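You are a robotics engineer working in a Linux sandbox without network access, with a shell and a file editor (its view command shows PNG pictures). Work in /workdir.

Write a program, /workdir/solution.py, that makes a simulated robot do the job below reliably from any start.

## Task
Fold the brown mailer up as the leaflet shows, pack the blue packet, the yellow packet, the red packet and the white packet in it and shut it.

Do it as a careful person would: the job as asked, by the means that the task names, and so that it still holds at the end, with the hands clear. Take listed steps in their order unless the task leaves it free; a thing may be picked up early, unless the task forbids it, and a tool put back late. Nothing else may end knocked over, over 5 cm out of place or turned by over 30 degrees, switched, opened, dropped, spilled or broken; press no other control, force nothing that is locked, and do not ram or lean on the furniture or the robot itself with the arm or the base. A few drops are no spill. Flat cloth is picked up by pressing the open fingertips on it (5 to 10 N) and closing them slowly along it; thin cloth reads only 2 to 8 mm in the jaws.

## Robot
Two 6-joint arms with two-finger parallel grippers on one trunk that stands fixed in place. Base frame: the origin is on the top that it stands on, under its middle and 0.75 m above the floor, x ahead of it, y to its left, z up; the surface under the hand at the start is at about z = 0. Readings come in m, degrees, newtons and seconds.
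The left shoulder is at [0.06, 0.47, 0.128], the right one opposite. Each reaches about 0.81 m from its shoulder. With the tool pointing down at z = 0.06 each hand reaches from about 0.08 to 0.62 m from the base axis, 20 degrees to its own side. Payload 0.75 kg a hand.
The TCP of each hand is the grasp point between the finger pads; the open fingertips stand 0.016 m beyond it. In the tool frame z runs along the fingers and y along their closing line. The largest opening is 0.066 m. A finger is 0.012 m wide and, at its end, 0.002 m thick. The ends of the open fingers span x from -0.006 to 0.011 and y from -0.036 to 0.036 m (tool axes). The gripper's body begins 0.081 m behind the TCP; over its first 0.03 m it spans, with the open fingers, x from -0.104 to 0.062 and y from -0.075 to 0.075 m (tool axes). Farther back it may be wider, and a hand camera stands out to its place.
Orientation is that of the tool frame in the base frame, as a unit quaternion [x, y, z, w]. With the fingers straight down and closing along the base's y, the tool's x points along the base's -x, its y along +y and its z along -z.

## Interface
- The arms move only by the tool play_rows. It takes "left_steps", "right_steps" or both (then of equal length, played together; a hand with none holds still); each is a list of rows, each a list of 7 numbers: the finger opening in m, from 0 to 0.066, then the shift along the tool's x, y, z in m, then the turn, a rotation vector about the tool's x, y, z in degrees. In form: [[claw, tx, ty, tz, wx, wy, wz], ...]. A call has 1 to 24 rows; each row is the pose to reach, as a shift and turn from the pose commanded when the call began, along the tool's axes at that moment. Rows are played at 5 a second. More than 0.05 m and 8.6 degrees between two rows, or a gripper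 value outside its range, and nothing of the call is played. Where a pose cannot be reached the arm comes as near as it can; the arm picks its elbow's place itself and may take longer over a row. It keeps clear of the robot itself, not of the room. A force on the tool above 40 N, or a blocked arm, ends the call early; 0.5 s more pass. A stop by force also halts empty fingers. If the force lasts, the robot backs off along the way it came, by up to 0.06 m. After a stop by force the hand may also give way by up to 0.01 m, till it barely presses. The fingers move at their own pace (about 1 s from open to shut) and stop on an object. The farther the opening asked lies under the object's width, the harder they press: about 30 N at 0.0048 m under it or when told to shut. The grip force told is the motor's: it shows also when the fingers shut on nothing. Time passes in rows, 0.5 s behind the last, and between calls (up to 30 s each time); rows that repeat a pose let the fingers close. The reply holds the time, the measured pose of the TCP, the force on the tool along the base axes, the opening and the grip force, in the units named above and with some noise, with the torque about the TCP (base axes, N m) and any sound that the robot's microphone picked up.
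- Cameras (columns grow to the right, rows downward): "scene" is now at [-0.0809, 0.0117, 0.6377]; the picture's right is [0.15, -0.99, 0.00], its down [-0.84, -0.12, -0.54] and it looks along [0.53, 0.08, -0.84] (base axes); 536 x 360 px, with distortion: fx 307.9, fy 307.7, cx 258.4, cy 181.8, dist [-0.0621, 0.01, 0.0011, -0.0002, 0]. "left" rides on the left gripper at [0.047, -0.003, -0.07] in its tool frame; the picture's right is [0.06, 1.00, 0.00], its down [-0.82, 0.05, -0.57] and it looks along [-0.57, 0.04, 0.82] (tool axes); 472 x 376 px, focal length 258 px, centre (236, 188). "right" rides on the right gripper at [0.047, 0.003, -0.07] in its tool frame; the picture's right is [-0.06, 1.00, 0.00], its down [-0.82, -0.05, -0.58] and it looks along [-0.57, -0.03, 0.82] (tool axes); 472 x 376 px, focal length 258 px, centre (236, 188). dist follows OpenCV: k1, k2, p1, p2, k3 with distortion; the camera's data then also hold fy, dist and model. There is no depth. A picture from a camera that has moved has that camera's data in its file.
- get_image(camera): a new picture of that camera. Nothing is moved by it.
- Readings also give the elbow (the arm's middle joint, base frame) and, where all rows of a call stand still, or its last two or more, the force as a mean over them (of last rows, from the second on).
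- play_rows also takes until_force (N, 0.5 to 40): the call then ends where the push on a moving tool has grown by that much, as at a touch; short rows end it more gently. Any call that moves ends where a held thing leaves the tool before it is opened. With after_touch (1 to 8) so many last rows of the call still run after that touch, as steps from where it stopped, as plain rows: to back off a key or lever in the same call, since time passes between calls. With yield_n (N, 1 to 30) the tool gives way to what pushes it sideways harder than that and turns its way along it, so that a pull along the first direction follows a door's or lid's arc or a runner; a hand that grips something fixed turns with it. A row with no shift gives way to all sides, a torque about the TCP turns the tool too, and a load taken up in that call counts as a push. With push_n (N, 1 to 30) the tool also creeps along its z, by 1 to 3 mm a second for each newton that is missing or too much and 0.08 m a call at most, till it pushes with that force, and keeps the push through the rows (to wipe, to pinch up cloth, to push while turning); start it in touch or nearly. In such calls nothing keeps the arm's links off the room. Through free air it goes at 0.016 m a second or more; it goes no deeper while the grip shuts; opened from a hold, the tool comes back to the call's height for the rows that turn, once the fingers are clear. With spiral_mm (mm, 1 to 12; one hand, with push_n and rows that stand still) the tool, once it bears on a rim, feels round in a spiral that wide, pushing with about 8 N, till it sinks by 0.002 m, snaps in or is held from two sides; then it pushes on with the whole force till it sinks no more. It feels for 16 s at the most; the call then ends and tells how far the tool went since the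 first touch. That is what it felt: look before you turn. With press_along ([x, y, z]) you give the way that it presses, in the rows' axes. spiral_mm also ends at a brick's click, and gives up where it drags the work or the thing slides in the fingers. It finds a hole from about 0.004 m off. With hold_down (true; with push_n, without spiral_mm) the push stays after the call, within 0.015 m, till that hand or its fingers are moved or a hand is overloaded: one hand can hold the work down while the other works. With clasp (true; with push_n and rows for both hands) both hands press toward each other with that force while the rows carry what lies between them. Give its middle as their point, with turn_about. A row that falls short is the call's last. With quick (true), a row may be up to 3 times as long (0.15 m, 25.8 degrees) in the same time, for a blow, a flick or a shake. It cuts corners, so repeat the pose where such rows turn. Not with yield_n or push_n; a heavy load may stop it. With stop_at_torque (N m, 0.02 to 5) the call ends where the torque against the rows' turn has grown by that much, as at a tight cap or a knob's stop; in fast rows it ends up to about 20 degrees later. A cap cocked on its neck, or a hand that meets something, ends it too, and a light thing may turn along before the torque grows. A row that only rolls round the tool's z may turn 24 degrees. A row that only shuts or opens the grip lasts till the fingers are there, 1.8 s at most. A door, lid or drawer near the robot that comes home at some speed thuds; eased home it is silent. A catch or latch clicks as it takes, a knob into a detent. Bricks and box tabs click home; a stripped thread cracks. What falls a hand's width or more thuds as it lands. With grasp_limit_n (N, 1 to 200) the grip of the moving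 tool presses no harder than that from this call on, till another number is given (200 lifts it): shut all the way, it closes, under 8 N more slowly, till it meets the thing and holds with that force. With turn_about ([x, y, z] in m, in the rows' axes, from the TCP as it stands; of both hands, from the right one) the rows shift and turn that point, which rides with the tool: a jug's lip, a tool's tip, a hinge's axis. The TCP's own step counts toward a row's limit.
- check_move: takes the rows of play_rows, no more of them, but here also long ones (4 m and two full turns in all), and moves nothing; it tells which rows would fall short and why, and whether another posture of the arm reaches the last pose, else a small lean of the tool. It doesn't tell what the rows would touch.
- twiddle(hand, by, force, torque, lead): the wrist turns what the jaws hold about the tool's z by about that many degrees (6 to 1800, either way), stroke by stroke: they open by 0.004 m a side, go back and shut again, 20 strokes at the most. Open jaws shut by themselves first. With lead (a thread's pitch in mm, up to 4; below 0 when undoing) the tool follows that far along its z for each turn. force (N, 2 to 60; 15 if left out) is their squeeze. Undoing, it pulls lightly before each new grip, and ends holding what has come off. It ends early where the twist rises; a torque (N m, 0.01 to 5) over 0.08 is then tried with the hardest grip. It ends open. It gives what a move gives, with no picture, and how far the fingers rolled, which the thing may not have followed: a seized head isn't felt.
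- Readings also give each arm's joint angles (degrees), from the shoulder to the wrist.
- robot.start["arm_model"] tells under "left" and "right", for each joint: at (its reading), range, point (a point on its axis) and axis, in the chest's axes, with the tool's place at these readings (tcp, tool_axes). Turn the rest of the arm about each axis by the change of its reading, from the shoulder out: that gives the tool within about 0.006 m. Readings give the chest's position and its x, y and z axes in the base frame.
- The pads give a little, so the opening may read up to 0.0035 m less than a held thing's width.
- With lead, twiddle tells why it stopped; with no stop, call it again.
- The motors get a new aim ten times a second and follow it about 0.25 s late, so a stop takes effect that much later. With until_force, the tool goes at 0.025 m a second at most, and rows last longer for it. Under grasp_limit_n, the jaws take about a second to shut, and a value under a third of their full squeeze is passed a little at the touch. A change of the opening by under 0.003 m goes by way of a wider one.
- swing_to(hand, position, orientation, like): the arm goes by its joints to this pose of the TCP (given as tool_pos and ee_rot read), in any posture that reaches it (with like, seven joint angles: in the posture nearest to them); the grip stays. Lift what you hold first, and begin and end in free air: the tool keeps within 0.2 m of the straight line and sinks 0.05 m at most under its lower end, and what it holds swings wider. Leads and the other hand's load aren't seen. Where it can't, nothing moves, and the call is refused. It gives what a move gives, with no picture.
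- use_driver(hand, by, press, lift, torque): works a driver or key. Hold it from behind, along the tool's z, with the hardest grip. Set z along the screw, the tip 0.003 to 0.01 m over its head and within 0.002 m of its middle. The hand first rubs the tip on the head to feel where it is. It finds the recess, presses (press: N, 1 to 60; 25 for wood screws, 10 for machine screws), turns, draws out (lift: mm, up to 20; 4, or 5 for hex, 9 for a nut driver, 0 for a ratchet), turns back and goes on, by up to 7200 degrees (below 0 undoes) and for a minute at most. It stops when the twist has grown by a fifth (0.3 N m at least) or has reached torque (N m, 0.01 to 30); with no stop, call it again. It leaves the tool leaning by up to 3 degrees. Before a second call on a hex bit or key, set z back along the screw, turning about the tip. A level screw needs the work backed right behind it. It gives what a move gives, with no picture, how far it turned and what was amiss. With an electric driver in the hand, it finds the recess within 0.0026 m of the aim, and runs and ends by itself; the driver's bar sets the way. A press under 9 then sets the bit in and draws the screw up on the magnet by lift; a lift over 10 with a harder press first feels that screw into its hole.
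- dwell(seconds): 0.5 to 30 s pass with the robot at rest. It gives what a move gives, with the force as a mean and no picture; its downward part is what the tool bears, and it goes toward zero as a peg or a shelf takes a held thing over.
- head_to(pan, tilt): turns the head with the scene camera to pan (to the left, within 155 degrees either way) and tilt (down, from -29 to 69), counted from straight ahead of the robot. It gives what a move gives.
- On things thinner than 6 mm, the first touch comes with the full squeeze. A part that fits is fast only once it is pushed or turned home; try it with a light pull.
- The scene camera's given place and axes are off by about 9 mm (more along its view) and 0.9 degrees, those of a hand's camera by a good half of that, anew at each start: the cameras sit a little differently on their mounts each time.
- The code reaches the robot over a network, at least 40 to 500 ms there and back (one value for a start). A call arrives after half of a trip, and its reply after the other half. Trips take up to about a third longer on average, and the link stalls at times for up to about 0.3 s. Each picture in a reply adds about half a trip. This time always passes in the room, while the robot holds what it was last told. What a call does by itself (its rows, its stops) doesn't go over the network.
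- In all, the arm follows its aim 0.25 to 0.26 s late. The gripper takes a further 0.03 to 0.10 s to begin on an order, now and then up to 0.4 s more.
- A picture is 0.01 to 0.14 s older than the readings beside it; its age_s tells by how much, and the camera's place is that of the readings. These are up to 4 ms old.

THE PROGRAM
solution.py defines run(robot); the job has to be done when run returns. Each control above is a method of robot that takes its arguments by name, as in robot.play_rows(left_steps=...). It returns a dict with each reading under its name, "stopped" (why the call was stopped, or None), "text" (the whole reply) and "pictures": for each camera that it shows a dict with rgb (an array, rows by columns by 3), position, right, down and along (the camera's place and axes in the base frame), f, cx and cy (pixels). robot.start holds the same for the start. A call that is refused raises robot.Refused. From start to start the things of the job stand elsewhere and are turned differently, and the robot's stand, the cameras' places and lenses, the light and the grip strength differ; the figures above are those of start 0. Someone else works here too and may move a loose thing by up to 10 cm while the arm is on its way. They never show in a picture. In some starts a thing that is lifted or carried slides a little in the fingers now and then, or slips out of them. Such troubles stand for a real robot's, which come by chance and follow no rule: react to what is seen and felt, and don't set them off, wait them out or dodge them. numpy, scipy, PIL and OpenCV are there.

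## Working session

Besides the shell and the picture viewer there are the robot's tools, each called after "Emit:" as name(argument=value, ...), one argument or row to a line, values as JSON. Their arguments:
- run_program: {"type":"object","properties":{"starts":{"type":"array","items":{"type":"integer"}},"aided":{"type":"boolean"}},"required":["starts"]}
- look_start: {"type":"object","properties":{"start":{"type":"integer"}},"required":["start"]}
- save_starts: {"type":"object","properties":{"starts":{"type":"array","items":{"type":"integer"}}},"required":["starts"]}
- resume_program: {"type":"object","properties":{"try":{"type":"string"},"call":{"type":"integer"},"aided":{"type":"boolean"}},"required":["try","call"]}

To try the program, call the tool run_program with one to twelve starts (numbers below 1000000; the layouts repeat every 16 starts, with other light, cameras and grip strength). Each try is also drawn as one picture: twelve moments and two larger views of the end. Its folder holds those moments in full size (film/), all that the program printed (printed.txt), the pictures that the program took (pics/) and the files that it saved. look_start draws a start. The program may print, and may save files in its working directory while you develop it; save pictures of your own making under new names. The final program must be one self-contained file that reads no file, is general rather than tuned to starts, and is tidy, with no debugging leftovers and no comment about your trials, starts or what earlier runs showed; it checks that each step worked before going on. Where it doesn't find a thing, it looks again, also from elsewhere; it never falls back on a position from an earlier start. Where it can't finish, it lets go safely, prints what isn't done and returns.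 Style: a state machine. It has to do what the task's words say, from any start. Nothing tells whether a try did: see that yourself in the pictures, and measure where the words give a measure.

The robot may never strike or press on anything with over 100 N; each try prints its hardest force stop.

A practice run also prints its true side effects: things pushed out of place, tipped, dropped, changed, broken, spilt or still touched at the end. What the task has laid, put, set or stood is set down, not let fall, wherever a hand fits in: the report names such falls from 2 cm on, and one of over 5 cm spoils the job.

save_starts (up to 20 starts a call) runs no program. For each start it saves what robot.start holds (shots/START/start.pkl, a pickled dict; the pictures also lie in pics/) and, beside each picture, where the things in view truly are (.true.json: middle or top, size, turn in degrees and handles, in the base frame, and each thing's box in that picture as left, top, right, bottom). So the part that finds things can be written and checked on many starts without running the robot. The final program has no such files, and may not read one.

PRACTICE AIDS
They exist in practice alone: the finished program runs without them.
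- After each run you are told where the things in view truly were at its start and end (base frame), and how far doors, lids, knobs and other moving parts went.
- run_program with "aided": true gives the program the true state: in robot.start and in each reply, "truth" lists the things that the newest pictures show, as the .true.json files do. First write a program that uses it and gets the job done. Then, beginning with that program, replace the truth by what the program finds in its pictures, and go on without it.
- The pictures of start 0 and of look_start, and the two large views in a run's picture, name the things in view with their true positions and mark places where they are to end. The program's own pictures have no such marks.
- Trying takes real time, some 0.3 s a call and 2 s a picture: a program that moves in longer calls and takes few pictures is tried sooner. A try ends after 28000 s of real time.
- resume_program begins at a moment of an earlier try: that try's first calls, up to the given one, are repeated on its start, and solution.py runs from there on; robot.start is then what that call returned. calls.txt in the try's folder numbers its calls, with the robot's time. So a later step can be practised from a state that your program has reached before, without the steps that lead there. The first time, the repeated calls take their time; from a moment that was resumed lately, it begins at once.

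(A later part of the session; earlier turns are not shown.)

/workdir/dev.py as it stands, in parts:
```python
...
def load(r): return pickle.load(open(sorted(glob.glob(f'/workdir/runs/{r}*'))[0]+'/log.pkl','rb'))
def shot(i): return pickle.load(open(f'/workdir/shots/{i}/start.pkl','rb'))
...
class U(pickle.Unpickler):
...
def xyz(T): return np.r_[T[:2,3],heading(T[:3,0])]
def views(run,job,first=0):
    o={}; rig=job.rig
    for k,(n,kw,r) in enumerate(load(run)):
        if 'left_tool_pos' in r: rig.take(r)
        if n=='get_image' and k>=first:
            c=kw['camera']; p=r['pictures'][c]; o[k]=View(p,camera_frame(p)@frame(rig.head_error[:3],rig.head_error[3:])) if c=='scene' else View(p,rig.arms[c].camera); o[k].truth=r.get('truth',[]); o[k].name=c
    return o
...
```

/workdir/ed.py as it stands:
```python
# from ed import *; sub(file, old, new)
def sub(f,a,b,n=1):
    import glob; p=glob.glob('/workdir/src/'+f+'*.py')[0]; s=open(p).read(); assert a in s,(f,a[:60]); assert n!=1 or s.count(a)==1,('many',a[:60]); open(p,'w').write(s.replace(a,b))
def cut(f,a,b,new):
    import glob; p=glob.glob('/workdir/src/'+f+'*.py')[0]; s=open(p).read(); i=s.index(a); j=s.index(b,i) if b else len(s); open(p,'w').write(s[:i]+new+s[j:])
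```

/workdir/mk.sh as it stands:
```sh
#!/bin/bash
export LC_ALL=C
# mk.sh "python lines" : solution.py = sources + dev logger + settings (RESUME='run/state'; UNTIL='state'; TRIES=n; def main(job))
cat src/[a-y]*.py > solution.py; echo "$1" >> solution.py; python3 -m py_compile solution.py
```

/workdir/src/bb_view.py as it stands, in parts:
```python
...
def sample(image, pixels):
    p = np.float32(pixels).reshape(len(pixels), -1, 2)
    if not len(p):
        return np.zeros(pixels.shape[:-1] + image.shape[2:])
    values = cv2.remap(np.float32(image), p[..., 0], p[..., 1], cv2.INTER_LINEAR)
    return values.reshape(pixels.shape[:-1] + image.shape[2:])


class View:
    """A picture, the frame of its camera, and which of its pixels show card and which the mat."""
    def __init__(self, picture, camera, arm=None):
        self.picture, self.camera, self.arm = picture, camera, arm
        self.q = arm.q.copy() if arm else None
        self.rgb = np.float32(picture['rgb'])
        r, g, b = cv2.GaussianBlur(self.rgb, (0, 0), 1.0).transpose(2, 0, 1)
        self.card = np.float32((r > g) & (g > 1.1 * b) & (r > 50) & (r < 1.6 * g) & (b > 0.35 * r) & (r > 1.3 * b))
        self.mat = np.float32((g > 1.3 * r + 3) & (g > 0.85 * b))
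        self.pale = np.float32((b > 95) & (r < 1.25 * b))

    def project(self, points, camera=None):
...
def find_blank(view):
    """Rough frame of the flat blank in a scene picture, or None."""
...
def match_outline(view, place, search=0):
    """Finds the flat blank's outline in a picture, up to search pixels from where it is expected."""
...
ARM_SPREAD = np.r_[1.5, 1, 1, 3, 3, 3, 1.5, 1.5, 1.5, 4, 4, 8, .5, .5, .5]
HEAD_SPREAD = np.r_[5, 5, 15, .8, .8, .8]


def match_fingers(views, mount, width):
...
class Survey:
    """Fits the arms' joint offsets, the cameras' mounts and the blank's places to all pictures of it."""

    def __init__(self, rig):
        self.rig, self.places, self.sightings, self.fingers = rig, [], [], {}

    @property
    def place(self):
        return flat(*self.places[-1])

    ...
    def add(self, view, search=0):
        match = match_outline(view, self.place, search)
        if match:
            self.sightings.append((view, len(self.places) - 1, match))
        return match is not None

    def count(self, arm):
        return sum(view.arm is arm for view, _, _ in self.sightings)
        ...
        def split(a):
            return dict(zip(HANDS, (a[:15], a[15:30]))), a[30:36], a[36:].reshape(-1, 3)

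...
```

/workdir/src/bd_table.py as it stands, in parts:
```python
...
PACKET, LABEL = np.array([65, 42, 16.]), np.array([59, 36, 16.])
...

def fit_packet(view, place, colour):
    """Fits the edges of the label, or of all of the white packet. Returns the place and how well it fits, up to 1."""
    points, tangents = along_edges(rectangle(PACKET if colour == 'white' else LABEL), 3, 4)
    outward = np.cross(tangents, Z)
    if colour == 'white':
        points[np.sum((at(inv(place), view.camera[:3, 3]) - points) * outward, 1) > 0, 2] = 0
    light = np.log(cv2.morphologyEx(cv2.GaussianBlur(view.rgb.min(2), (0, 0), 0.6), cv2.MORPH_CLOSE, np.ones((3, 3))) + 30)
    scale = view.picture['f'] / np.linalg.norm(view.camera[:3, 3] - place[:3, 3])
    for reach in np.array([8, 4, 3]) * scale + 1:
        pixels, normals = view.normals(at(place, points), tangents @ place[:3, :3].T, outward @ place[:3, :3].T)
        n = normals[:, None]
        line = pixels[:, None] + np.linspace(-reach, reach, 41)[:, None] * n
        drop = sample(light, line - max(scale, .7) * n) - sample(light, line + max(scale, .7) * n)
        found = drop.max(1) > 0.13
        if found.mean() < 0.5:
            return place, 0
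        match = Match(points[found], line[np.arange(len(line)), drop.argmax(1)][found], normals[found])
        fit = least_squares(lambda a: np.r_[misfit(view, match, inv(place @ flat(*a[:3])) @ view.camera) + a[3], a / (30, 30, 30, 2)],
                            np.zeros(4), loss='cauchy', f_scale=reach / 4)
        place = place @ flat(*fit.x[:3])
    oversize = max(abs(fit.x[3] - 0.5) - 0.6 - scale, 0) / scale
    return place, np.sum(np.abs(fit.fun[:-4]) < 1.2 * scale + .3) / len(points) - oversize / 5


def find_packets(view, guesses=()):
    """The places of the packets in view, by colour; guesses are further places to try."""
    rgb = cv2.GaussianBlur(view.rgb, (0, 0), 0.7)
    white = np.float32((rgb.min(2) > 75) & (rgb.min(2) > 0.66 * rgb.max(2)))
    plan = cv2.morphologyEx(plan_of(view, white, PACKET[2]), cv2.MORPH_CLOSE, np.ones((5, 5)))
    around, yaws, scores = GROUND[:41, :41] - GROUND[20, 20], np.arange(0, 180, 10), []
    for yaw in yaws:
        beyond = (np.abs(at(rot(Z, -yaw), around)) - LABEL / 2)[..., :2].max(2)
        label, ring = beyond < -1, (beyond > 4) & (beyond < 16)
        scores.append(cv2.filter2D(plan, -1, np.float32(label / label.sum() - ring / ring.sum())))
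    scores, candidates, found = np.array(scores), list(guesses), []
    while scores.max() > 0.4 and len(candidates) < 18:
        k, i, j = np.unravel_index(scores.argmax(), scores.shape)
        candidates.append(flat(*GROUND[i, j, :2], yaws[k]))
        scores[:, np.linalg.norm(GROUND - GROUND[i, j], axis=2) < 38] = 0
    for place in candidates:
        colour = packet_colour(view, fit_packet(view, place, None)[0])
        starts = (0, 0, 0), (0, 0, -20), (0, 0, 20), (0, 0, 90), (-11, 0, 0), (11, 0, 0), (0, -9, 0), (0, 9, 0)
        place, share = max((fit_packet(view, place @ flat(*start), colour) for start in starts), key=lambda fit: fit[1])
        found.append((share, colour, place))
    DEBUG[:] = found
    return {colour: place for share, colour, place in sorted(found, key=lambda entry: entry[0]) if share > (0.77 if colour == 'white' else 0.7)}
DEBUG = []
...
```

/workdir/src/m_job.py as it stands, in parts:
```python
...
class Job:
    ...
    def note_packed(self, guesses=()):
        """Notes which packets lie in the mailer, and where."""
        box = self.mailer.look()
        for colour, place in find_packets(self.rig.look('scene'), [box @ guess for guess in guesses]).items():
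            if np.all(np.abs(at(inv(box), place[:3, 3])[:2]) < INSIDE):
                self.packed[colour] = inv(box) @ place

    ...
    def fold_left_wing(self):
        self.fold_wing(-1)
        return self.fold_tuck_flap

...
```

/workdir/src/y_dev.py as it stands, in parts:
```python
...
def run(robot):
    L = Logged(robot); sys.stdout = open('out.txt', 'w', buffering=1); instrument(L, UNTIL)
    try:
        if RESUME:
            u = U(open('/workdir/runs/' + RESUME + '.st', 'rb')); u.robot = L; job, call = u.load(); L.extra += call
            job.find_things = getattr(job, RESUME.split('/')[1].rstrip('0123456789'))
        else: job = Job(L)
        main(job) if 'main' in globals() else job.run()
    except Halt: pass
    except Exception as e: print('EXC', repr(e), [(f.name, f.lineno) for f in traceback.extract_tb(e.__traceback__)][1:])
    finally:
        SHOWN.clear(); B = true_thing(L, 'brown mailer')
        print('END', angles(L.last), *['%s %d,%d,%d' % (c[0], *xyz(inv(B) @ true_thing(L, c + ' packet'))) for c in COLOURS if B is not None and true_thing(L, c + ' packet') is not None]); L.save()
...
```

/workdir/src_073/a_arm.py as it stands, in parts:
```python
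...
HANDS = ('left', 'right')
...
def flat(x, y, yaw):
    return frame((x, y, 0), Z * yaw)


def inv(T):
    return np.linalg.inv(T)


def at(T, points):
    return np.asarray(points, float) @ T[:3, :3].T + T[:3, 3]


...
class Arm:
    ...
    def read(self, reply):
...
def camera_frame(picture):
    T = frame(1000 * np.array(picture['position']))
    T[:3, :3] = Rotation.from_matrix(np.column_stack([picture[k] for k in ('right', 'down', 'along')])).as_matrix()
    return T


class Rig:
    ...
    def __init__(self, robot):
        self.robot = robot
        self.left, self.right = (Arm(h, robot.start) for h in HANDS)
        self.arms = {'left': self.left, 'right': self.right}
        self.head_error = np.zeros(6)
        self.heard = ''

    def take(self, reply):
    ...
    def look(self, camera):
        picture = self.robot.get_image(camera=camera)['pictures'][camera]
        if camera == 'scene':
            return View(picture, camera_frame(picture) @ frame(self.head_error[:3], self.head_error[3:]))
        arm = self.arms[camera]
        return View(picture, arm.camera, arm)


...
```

```bash
cd /workdir && python3 - <<'E'
from ed import *
sub('a_',"""        self.head_error = np.zeros(6)
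""","""        self.head_error = np.zeros(6)
        self.gains = dict.fromkeys(('scene', *HANDS), np.ones(3))
""")
sub('a_',"""['pictures'][camera]
        if camera == 'scene':""","""['pictures'][camera]
        picture = dict(picture, name=camera, gain=self.gains[camera])
        if camera == 'scene':""")
sub('bb_',"self.rgb = np.float32(picture['rgb'])","self.rgb = np.float32(picture['rgb'] * picture['gain'])")
sub('bb_',"""            self.sightings.append((view, len(self.places) - 1, match))
""","""            self.sightings.append((view, len(self.places) - 1, match))
            card = np.median(sample(view.picture['rgb'], match.pixels - 6 * match.normals), 0)
            self.rig.gains[view.picture['name']] = CARD_COLOUR / card
""")
sub('bb_',"""HEAD_SPREAD = np.r_[5, 5, 15, .8, .8, .8]
""","""HEAD_SPREAD = np.r_[5, 5, 15, .8, .8, .8]
CARD_COLOUR = np.array([134, 112, 83])
""")
sub('bb_',"""the cameras' mounts and the blank's""","""the cameras' mounts and colour balance and the blank's""")
s=open('dev.py').read()
s=s.replace("o={}; rig=job.rig\n","o={}; rig=job.rig; G={(v.arm.hand if v.arm else 'scene'):CARD_COLOUR/np.median(sample(v.picture['rgb'],m.pixels-6*m.normals),0) for v,_,m in job.survey.sightings}\n").replace("p=r['pictures'][c];","p=dict(r['pictures'][c],name=c,gain=G[c]);")
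s+='''def shot_view(i,c='scene'):
    p=dict(shot(i)['pictures'][c],name=c,gain=np.ones(3)); v=View(p,camera_frame(p)); m=match_outline(v,find_blank(v))
    p['gain']=CARD_COLOUR/np.median(sample(p['rgb'],m.pixels-6*m.normals),0); return View(p,camera_frame(p))
'''
open('dev.py','w').write(s)
sub('y_',"L.extra += call\n","L.extra += call\n            if not hasattr(job.rig, 'gains'): job.packed = {}; job.rig.gains = {(v.arm.hand if v.arm else 'scene'): CARD_COLOUR / np.median(sample(v.picture['rgb'], m.pixels - 6 * m.normals), 0) for v, _, m in job.survey.sightings}\n")
E
cat > t2.py <<'E'
exec(open('dev.py').read())
tiles=[]
for s in (1,4,13):
    run='073_start%d'%s; j,first=U(open('runs/%s/fold_left_wing.st'%run,'rb')).load(); V=views(run,j,first-110); m=j.mailer
    for line in open('runs/%s/out.txt'%run):
        if ' LOOK pack' in line or ' LOOK fold_wing' in line and int(line.split()[0])<first+3:
            k=int(line.split()[0])
            if k not in V: continue
            v=V[k]; F=find_packets(v,[m.box@flat(u,w,0) for u in (39,-39) for w in (34,-20)])
            print(s,k,*['%s%.2f@%d,%d,%d'%(c[0],sh,*xyz(inv(m.box)@p)) for sh,c,p in DEBUG if np.all(abs(xyz(inv(m.box)@p)[:2])<(90,60))])
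            c=v.project(at(m.box,Z*30)).astype(int); tiles.append(cv2.resize(np.uint8(v.rgb.clip(0,255))[c[1]-40:c[1]+40,c[0]-60:c[0]+60],None,fx=2.2,fy=2.2,interpolation=cv2.INTER_CUBIC))
tiles+=[tiles[0]*0]*(-len(tiles)%4)
cv2.imwrite('v.png',np.vstack([np.hstack(tiles[i:i+4]) for i in range(0,len(tiles),4)])[...,::-1])
E
python3 t2.py & python3 t1.py 4 | tr '\n' ';'; wait
```

```text
1 343 w0.00@38,34,0 w0.00@38,-19,0 w0.00@-39,34,0 w0.00@-39,-19,0
1 363 w0.47@41,38,1 w0.00@38,-19,0 w0.00@-39,34,0 w0.00@-39,-19,0 w0.47@41,38,-178
1 383 w0.50@41,38,0 w0.00@38,-19,0 y1.00@-34,33,0 w0.00@-39,-19,0 y1.00@-34,33,-179 w0.50@41,38,-179
1 401 w0.48@36,40,0 b1.00@38,-19,0 y1.00@-34,32,0 w0.00@-39,-19,0 y1.00@-34,32,-179 b1.00@38,-19,179 w0.48@41,40,-179
1 417 w0.49@36,40,0 b1.00@38,-19,0 y1.00@-34,32,0 w0.00@-39,-19,0 y1.00@-34,32,-179 b1.00@39,-19,-179 w0.48@36,40,179
1 435 w0.47@41,40,0 b1.00@38,-19,0 y1.00@-34,34,0 r1.00@-36,-17,0 r1.00@-36,-17,179 y1.00@-33,34,179 b1.00@38,-19,179 w0.48@41,40,179
4 388 w0.71@38,38,0 w0.00@39,-20,0 w0.00@-38,33,0 w0.00@-39,-19,0 w0.73@38,38,-179
4 416 w0.40@41,42,0 w0.00@39,-20,0 y1.00@-35,35,0 y0.39@-27,-13,0 y1.00@-35,35,-179 w0.38@41,42,-179
4 442 w0.41@36,42,0 r1.00@34,-17,0 y1.00@-35,34,0 w0.00@-39,-19,0 y1.00@-35,35,179 r1.00@35,-17,-179 w0.41@35,42,-179
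4 467 w0.41@41,42,0 r1.00@35,-17,0 y1.00@-35,34,0 w0.00@-39,-19,0 y1.00@-35,34,179 r1.00@35,-17,-179 w0.40@41,42,-179
4 485 w0.42@41,41,0 r1.00@35,-17,0 y1.00@-35,34,0 b1.00@-37,-17,0 b1.00@-37,-17,179 y1.00@-35,34,179 w0.43@35,41,-179 r1.00@35,-17,-179
13 363 w0.00@38,34,0 w0.00@38,-19,0 w0.00@-39,34,0 w0.00@-39,-20,0
13 383 r1.00@40,33,0 w0.00@38,-19,0 w0.00@-39,34,0 w0.00@-39,-20,0 r1.00@40,33,179
13 403 r1.00@39,33,0 w0.00@38,-19,0 y1.00@-35,34,0 w0.00@-39,-20,0 r1.00@40,33,179 y1.00@-35,34,-179
13 421 r1.00@40,36,-3 w0.45@42,-14,0 y1.00@-35,34,0 w0.00@-39,-20,0 y1.00@-35,34,179 w0.61@49,-32,-89 r1.00@40,36,176
13 437 r1.00@40,36,-3 w0.46@36,-14,0 y1.00@-35,34,0 w0.00@-39,-20,0 y1.00@-35,34,179 r1.00@40,36,177 w0.61@49,-32,-90
13 455 r1.00@40,36,-2 w0.47@42,-14,0 y1.00@-35,34,0 b1.00@-39,-18,0 y1.00@-35,34,179 r1.00@40,36,177 b1.00@-39,-18,-179 w0.61@49,-32,-89
4;  188;  s;  293 q181 [ 4.1 -0.5 -0.5] bw=65(56);  [];  [];  [('y', 1.0, -36.0, 35.0)];  [('r', 1.0, 35.0, -17.0), ('y', 1.0, -36.0, 35.0)];  [('r', 1.0, 35.0, -17.0), ('y', 1.0, -36.0, 35.0)];  [('r', 1.0, 35.0, -17.0), ('y', 1.0, -36.0, 35.0), ('b', 1.0, -37.0, -17.0)];
```

View /workdir/v.png

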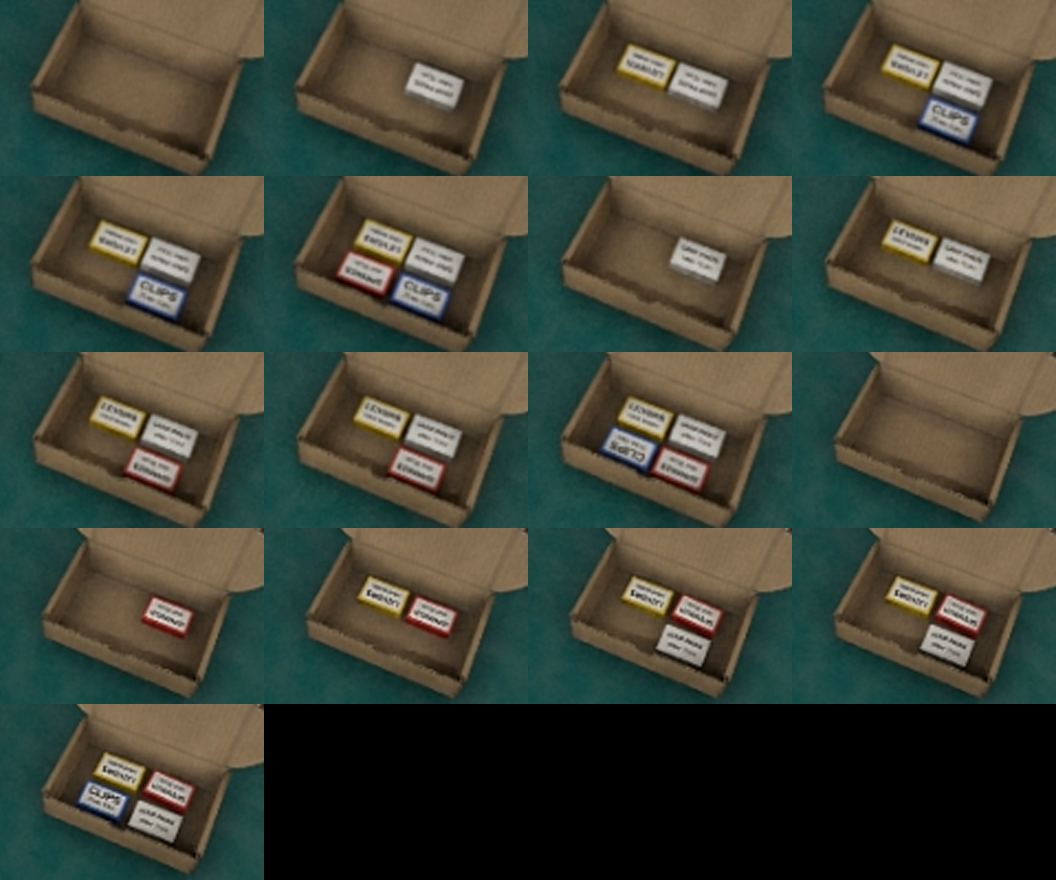

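```bash
cd /workdir && python3 - <<'E'
from ed import *
sub('bd',"def fit_packet(view, place, colour):","def fit_packet(view, place, colour, shade=0):")
sub('bd',"> 0, 2] = 0\n","> 0, 2] = shade\n")
sub('bd','''def find_packets(view, guesses=()):
    """The places of the packets in view, by colour; guesses are further places to try."""''','''def find_packets(view, guesses=(), shade=0):
    """The places of the packets in view, by colour. Guesses are further places to try; their sides are dark up to shade."""''')
sub('bd',"place @ flat(*start), colour)","place @ flat(*start), colour, shade)")
E
sed -i 's/for w in (34,-20)\])/for w in (34,-20)],int(sys.argv[1]))/; s/^tiles=\[\]/import sys; tiles=[]/; s/in DEBUG if /in DEBUG if c=="white" and sh>0 and /' t2.py; python3 t2.py 16 > a.txt & python3 t2.py 13 > b.txt; wait; paste a.txt b.txt
```

```text
1 343	1 343
1 363 w1.00@38,34,0 w1.00@38,34,-179	1 363 w1.00@38,34,0 w1.00@38,34,-179
1 383 w1.00@39,33,0 w1.00@39,33,-179	1 383 w1.00@39,34,0 w1.00@39,34,-179
1 401 w1.00@39,35,0 w1.00@39,35,179	1 401 w1.00@39,36,0 w1.00@39,36,179
1 417 w1.00@39,35,0 w1.00@39,35,179	1 417 w1.00@39,36,0 w1.00@39,36,179
1 435 w1.00@39,35,0 w1.00@39,35,179	1 435 w1.00@39,36,0 w1.00@39,36,179
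4 388 w1.00@38,38,0 w1.00@38,38,-179	4 388 w1.00@38,39,0 w1.00@38,39,-178
4 416 w1.00@39,37,0 w1.00@39,37,-179	4 416 w1.00@39,38,0 w1.00@39,38,-179
4 442 w1.00@39,37,0 w1.00@39,37,-179	4 442 w1.00@39,38,0 w1.00@39,38,-179
4 467 w1.00@39,37,0 w1.00@39,37,-179	4 467 w1.00@39,38,0 w1.00@39,38,-179
4 485 w1.00@39,37,0 w1.00@39,37,-179	4 485 w1.00@39,37,0 w1.00@39,37,-179
13 363	13 363
13 383	13 383
13 403	13 403
13 421 w1.00@39,-18,0 w1.00@39,-18,-179	13 421 w1.00@39,-17,0 w1.00@39,-17,-179
13 437 w1.00@39,-18,0 w1.00@39,-18,-179	13 437 w1.00@39,-17,0 w1.00@39,-17,-179
13 455 w1.00@39,-18,0 w1.00@39,-18,-179	13 455 w1.00@39,-17,0 w1.00@39,-17,-179
```

```bash
cd /workdir && python3 - <<'E'
from ed import *
sub('m_',"[box @ guess for guess in guesses])","[box @ guess for guess in guesses], PACKET[2])")
E
cat src/f_lid.py; ./mk.sh "TRIES=2; RESUME='073_start13/shut_lid'"; cat out.sh why.sh
```

```text
# ---------------------------------------------------------------- the lid

WALL, LID, WING_CREASE = 62.9, 129.6, 96.8


def lid_frame(wall, lid):
    """At the lid's hinge: y runs along the lid and z out of its inner face."""
    return wall_frame(1, wall) @ frame(Y * WALL, X * lid)


def fold_wing(rig, box, side, hinge):
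    """Sweeps the wing round with one finger and pinches it against the lid, so that it stays square."""
    def fingers(u, ahead, gap, push=0 * Z):
        lid = box @ hinge
        return Step(lid @ rot(X, -90) @ tool(side, (u, gap / 2 - ahead, 64), 180, 70, 180), gap, lid[:3, :3] @ (push * (side, 1, 1)))

    def sweep(angle, load=1):
        u, _, ahead = at(rot(Y, -angle), (np.interp(angle, (50, 140), (47, 40)), 0, -3))
        ahead += load * np.interp(angle, (0, 15, 70, 120), (8, 15, 12, 2))
        push = load * np.interp(angle, (60, 120, 160), (2.2, 3, 0)) * rot(Y, -angle)[:3, 2]
        return fingers(WING_CREASE + u, ahead, ahead + np.interp(angle, (60, 110, 180), (9, 3, -1)), push)

    arm = hand_at(rig, side)
    travel(rig, arm, fingers(185, -18, 14).pose, 14, 120)
    rig.move(arm, fingers(143, -18, 14), *[sweep(a) for a in np.linspace(0, 45, 4)], speed=80)
    rig.move(arm, *[sweep(a) for a in np.linspace(60, 120, 5)], speed=80)
    rig.move(arm, *[sweep(a) for a in np.linspace(130, 180, 6)], WAIT, speed=60)
    rig.move(arm, *[sweep(a, 0) for a in np.linspace(165, 85, 6)], fingers(165, 40, 48))


def crease_flap(rig, box, hinge, start):
    """Takes the tuck flap in the left hand and bends it forward."""
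    def hold(angle):
        return box @ hinge @ rot(X, -angle / 30) @ frame(Y * LID, X * (angle - 90)) @ tool(-1, (30, 0, 14), 180, 35, 180)

    arm = rig.left
    travel(rig, arm, backed(hold(start), 85), 50, 280)
    rig.move(arm, hold(start), Step(None, 0), WAIT, WAIT)
    require(0.8 < arm.width < 6, 'the left hand missed the tuck flap')
    rig.move(arm, *[hold(a) for a in np.linspace(start + 10, 120, 12)], twist=5)
    rig.move(arm, *[hold(a) for a in (100, 80, 60)])
    withdraw(rig, arm, 80, 30)


def back_up(rig, box, wall):
    """Sets the right fingertips behind the back wall, so that the mailer cannot slide away."""
    pose = box @ tool(1, at(wall_frame(1, wall), (55, 42, -5)), 212, 54, 184)
    away = frame(8 * box[:3, 1]) @ pose
    travel(rig, rig.right, frame(100 * box[:3, 0] + 50 * Z) @ away, SHUT, 100)
    rig.move(rig.right, away)
    rig.move(rig.right, pose, speed=40)


# The lid's and the flap's angle, and how far the hand that leads them leans forward.
TUCK = np.array([(2, 80, 16), (14, 90, 22), (26, 96, 27), (38, 101, 30), (50, 106, 34), (60, 108, 40), (72, 105, 48)])


def tuck_flap(rig, box, wall, lid, flap):
    """One finger bends the flap and leads it into the box; the other keeps the lid from staying behind."""
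    def fingers(lid, flap, tilt, off=0, force=3):
        F = lid_frame(np.interp(lid, (2, 26), (wall, 90)), lid) @ frame(Y * LID, X * flap)
        pose = frame(at(F, (-35, 35 + lid / 18, -2.5 - off)), X * tilt) @ tool(-1, (0, 22, 0), 180, 20, 180)
        return Step(box @ pose, 44, force * (box @ F)[:3, 2])

    arm = rig.left
    first = [np.interp(lid, TUCK[:, 0], column) for column in TUCK.T]
    travel(rig, arm, fingers(lid, flap, first[2] - 6, 45).pose, 44, 260)
    rig.move(arm, fingers(lid, flap, first[2] - 6, 0, 0))
    for stage in [first, *TUCK[TUCK[:, 0] > first[0]]]:
        rig.move(arm, fingers(*stage), speed=60)


def press_lid(rig, box):
    """Takes the leading finger off the flap and pushes the lid home with the one that lies on it."""
    def finger(lid, tilt, gap, force=2):
        pose = frame(at(lid_frame(90, lid), (-35, 104, -2)), X * tilt) @ tool(-1, (0, -gap / 2, 0), 180, 20, 180)
        return Step(box @ pose, gap, -Z * force)

    rig.move(rig.left, finger(74, 34, 44), finger(76, 20, 44), finger(79, 15, OPEN), speed=50, twist=4)
    rig.move(rig.left, finger(84, 15, OPEN), finger(90, 15, OPEN), finger(91, 15, OPEN, 6), WAIT, speed=25)
    rig.move(rig.left, raised(rig.left.goal, 70))
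#!/bin/bash
N=$(ls runs | tail -1 | cut -c1-3); for d in $(ls -d runs/${N}_* | sort -t t -k3 -n); do echo "== $d"; if [ -n "$1" ]; then grep -E "$1" $d/out.txt; else cat $d/out.txt; fi | tail -n ${2:-400} | cut -c1-${3:-220}; done; date
#!/bin/bash
# why.sh [lines] : states, troubles and the lines before the last-state's first trouble of the newest run
N=$(ls runs | tail -1 | cut -c1-3); for d in $(ls -d runs/${N}_* | sort -t t -k3 -n); do f=$d/out.txt; echo "== $d: $(grep STATE $f | tail -1 | cut -d' ' -f3-5)"; grep -E '^[a-z]|^EXC|^The' $f | cut -c1-${2:-130}; s=$(grep -E '^[a-z].*:' $f | tail -1 | cut -d: -f1); n=$(grep -nE "^$s:|^EXC" $f | head -1 | cut -d: -f1); [ "${1:-8}" != 0 ] && head -n $((${n:-9999}-1)) $f | tail -n ${1:-8} | cut -c1-130; done; date
```

Emit:
resume_program(
  try="073_start13",
  call=500,
  aided=true,
)

```text
start 13: the program ran to its end; ended at 1223 s after 28 calls; force stops 0; side effects: none; picture: runs/074_start13/film.png
truly, at the start (base frame, m): brown mailer middle [0.215, 0.248, 0.002], turned -67.0 degrees; blue packet middle [0.568, 0.38, 0.008], turned -21.0 degrees; brown mailer inside top [0.218, 0.25, 0.003], turned -67.0 degrees; yellow packet middle [0.104, -0.054, 0.008], turned -47.0 degrees; red packet middle [0.304, -0.067, 0.008], turned 98.0 degrees; white packet middle [0.545, 0.187, 0.008], turned 44.0 degrees; leaflet middle [0.494, -0.56, 0.133], turned -90.0 degrees; brown mailer left lid wing middle [0.347, 0.437, 0.002], turned to 0.0 degrees (shut 90.0, open 0.0); large grey hook middle [0.301, -0.376, 0.005], turned -10.0 degrees; brown mailer lid middle [0.393, 0.325, 0.002], turned to 0.0 degrees (shut 90.0, open 0.0); brown mailer tuck flap middle [0.478, 0.362, 0.002], turned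 to -0.0 degrees (shut 90.0, open 0.0); brown mailer left back ear middle [0.25, 0.41, 0.002], turned to 0.0 degrees (shut 90.0, open 0.0); teal dryer arm middle [0.475, 0.548, 0.008], turned -173.0 degrees; brown mailer back wall middle [0.305, 0.287, 0.002], turned to -0.0 degrees (shut 90.0, open 0.0); white neck cover middle [0.275, -0.26, 0.007], turned -78.0 degrees; brown mailer right lid wing middle [0.443, 0.215, 0.002], turned to 0.0 degrees (shut 90.0, open 0.0)
truly, at the end (base frame, m): white neck cover middle [0.275, -0.26, 0.007], turned -78.0 degrees; wide steel spring middle [0.2, -0.235, 0.01], turned -70.0 degrees; black grip pad middle [0.195, -0.305, 0.004], turned -105.0 degrees; large grey hook middle [0.301, -0.376, 0.005], turned -10.0 degrees; white hanger lever middle [0.094, -0.216, 0.004], turned -85.0 degrees; brown mailer right wall top middle [0.246, -0.019, 0.065], turned to 82.3 degrees (shut 90.0, open 0.0); brown mailer left wall top middle [0.254, 0.191, 0.065], turned to 81.2 degrees (shut 90.0, open 0.0); blue hanger jaw middle [0.074, -0.293, 0.012], turned -96.0 degrees; brown mailer right outer wall middle [0.246, -0.023, 0.033], turned to 89.6 degrees (shut 90.0, open 0.0); brown mailer right inner wall middle [0.246, -0.015, 0.034], turned to 97.0 degrees (shut 90.0, open 0.0); teal dryer arm middle [0.475, 0.548, 0.008], turned -173.0 degrees; brown mailer right front ear middle [0.206, -0.018, 0.035], turned to 89.6 degrees (shut 90.0, open 0.0); brown mailer left outer wall middle [0.254, 0.194, 0.033], turned to 89.6 degrees (shut 90.0, open 0.0); brown mailer left inner wall middle [0.254, 0.187, 0.035], turned to 98.1 degrees (shut 90.0, open 0.0); brown mailer left lid wing middle [0.253, 0.183, 0.039], turned to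 90.7 degrees (shut 90.0, open 0.0); leaflet middle [0.522, -0.085, 0.133], turned -90.0 degrees
truly, parts that move: brown mailer left lid wing turns from 90 (shut) to 0 (open) degrees: 0 at the start, 0 to 172 on the way, 90.7 at the end; brown mailer lid turns from 90 (shut) to 0 (open) degrees: 0 at the start, -3.3 to 90.8 on the way, 90.8 at the end; brown mailer tuck flap turns from 90 (shut) to 0 (open) degrees: -0 at the start, -1.6 to 117.2 on the way, 88.7 at the end; brown mailer left back ear turns from 90 (shut) to 0 (open) degrees: 0 at the start, 0 to 169.9 on the way, 89.6 at the end; brown mailer back wall turns from 90 (shut) to 0 (open) degrees: -0 at the start, -0.5 to 140.7 on the way, 91.2 at the end; brown mailer right lid wing turns from 90 (shut) to 0 (open) degrees: 0 at the start, 0 to 172 on the way, 93.3 at the end; brown mailer left outer wall turns from 90 (shut) to 0 (open) degrees: 0 at the start, 0 to 90.4 on the way, 89.6 at the end; brown mailer left wall top turns from 90 (shut) to 0 (open) degrees: 0 at the start, 0 to 87.9 on the way, 81.2 at the end
```

```bash
cd /workdir && ./out.sh . 60
```

```text
== runs/074_start13
0 STATE shut_lid call 504 M246,87,2/-90/0 llw=91 lwt=82 rlw=93 rwt=82
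1 LOOK shut_lid q234 245,86,-89 err -0.1,-0.7,0.3
2  .travel<back_up r e-0,-1,0 F-9,-7,1 w0.0 bw=86 fw=84 l=-1 rfe=90 riw=98 row=90 tf=58
3  .back_up r e-3,-0,-1 F-9,-10,2 w0.0 
4  .back_up r e0,-0,-0 F14,11,-5 w0.0 M245,87,2/-90/0
5 LOOK shut_lid q185 245,86,-89 err 0.6,-0.8,0.3
6  .travel<tuck_flap l e1,1,-1 F-6,1,-7 w40.3 
7  .travel<tuck_flap l e-2,2,1 F-7,8,-6 w44.5 
8  .tuck_flap l e-1,1,4 F9,-10,4 w44.5 
9  .tuck_flap l e-1,2,2 F7,-10,6 w44.2 l=6 tf=74
10  .tuck_flap l e2,3,2 F5,-8,7 w44.2 bw=90 l=14 tf=88
11  .tuck_flap l e1,3,3 F3,-10,5 w44.2 bw=91 l=27 tf=93
12  .tuck_flap l e1,1,2 F-1,0,6 w44.2 M245,86,2/-90/0 l=39 tf=101
13  .tuck_flap l e1,-0,1 F-2,-1,8 w44.5 l=51 tf=106
14  .tuck_flap l e2,-0,1 F-2,-1,7 w45.1 M250,86,2/-91/0 l=58 tf=102
15  .tuck_flap l e3,0,1 F-0,-3,6 w45.1 M250,86,2/-92/0 l=71 tf=99
16  .press_lid l e4,1,1 F0,8,0 w66.1 M251,86,3/-92/1 l=78 tf=96
17  .press_lid l e1,2,-1 F-0,2,5 w66.1 M251,86,2/-92/0 l=91 tf=89
18  .press_lid l e-2,-0,2 F1,-1,-7 w66.1 
19  .shut_lid r e1,-0,0 F11,9,-5 w0.0 M250,86,2/-92/0 liw=98
20  .retire r e1,-1,-0 F10,7,-5 w0.0 
21  .travel<retire r e0,1,0 F1,1,-6 w0.0 low=90
22  .travel<view_side l e-1,-2,1 F-6,3,-6 w66.1 
23 INSPECT l=87(91) tf=88(89)
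24  .travel<lid_is_shut l e0,0,1 F-8,1,-5 w66.1 
The mailer is folded, packed and shut.
END M250,86,2/-92/0 lwt=81 riw=97 row=90 rwt=82 b -39,-22,0 y -35,31,180 r 41,34,177 w 39,-22,0
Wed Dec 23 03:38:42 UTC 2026
```

```bash
cd /workdir && ./mk.sh "TRIES=3"
```

```text
(no output)
```

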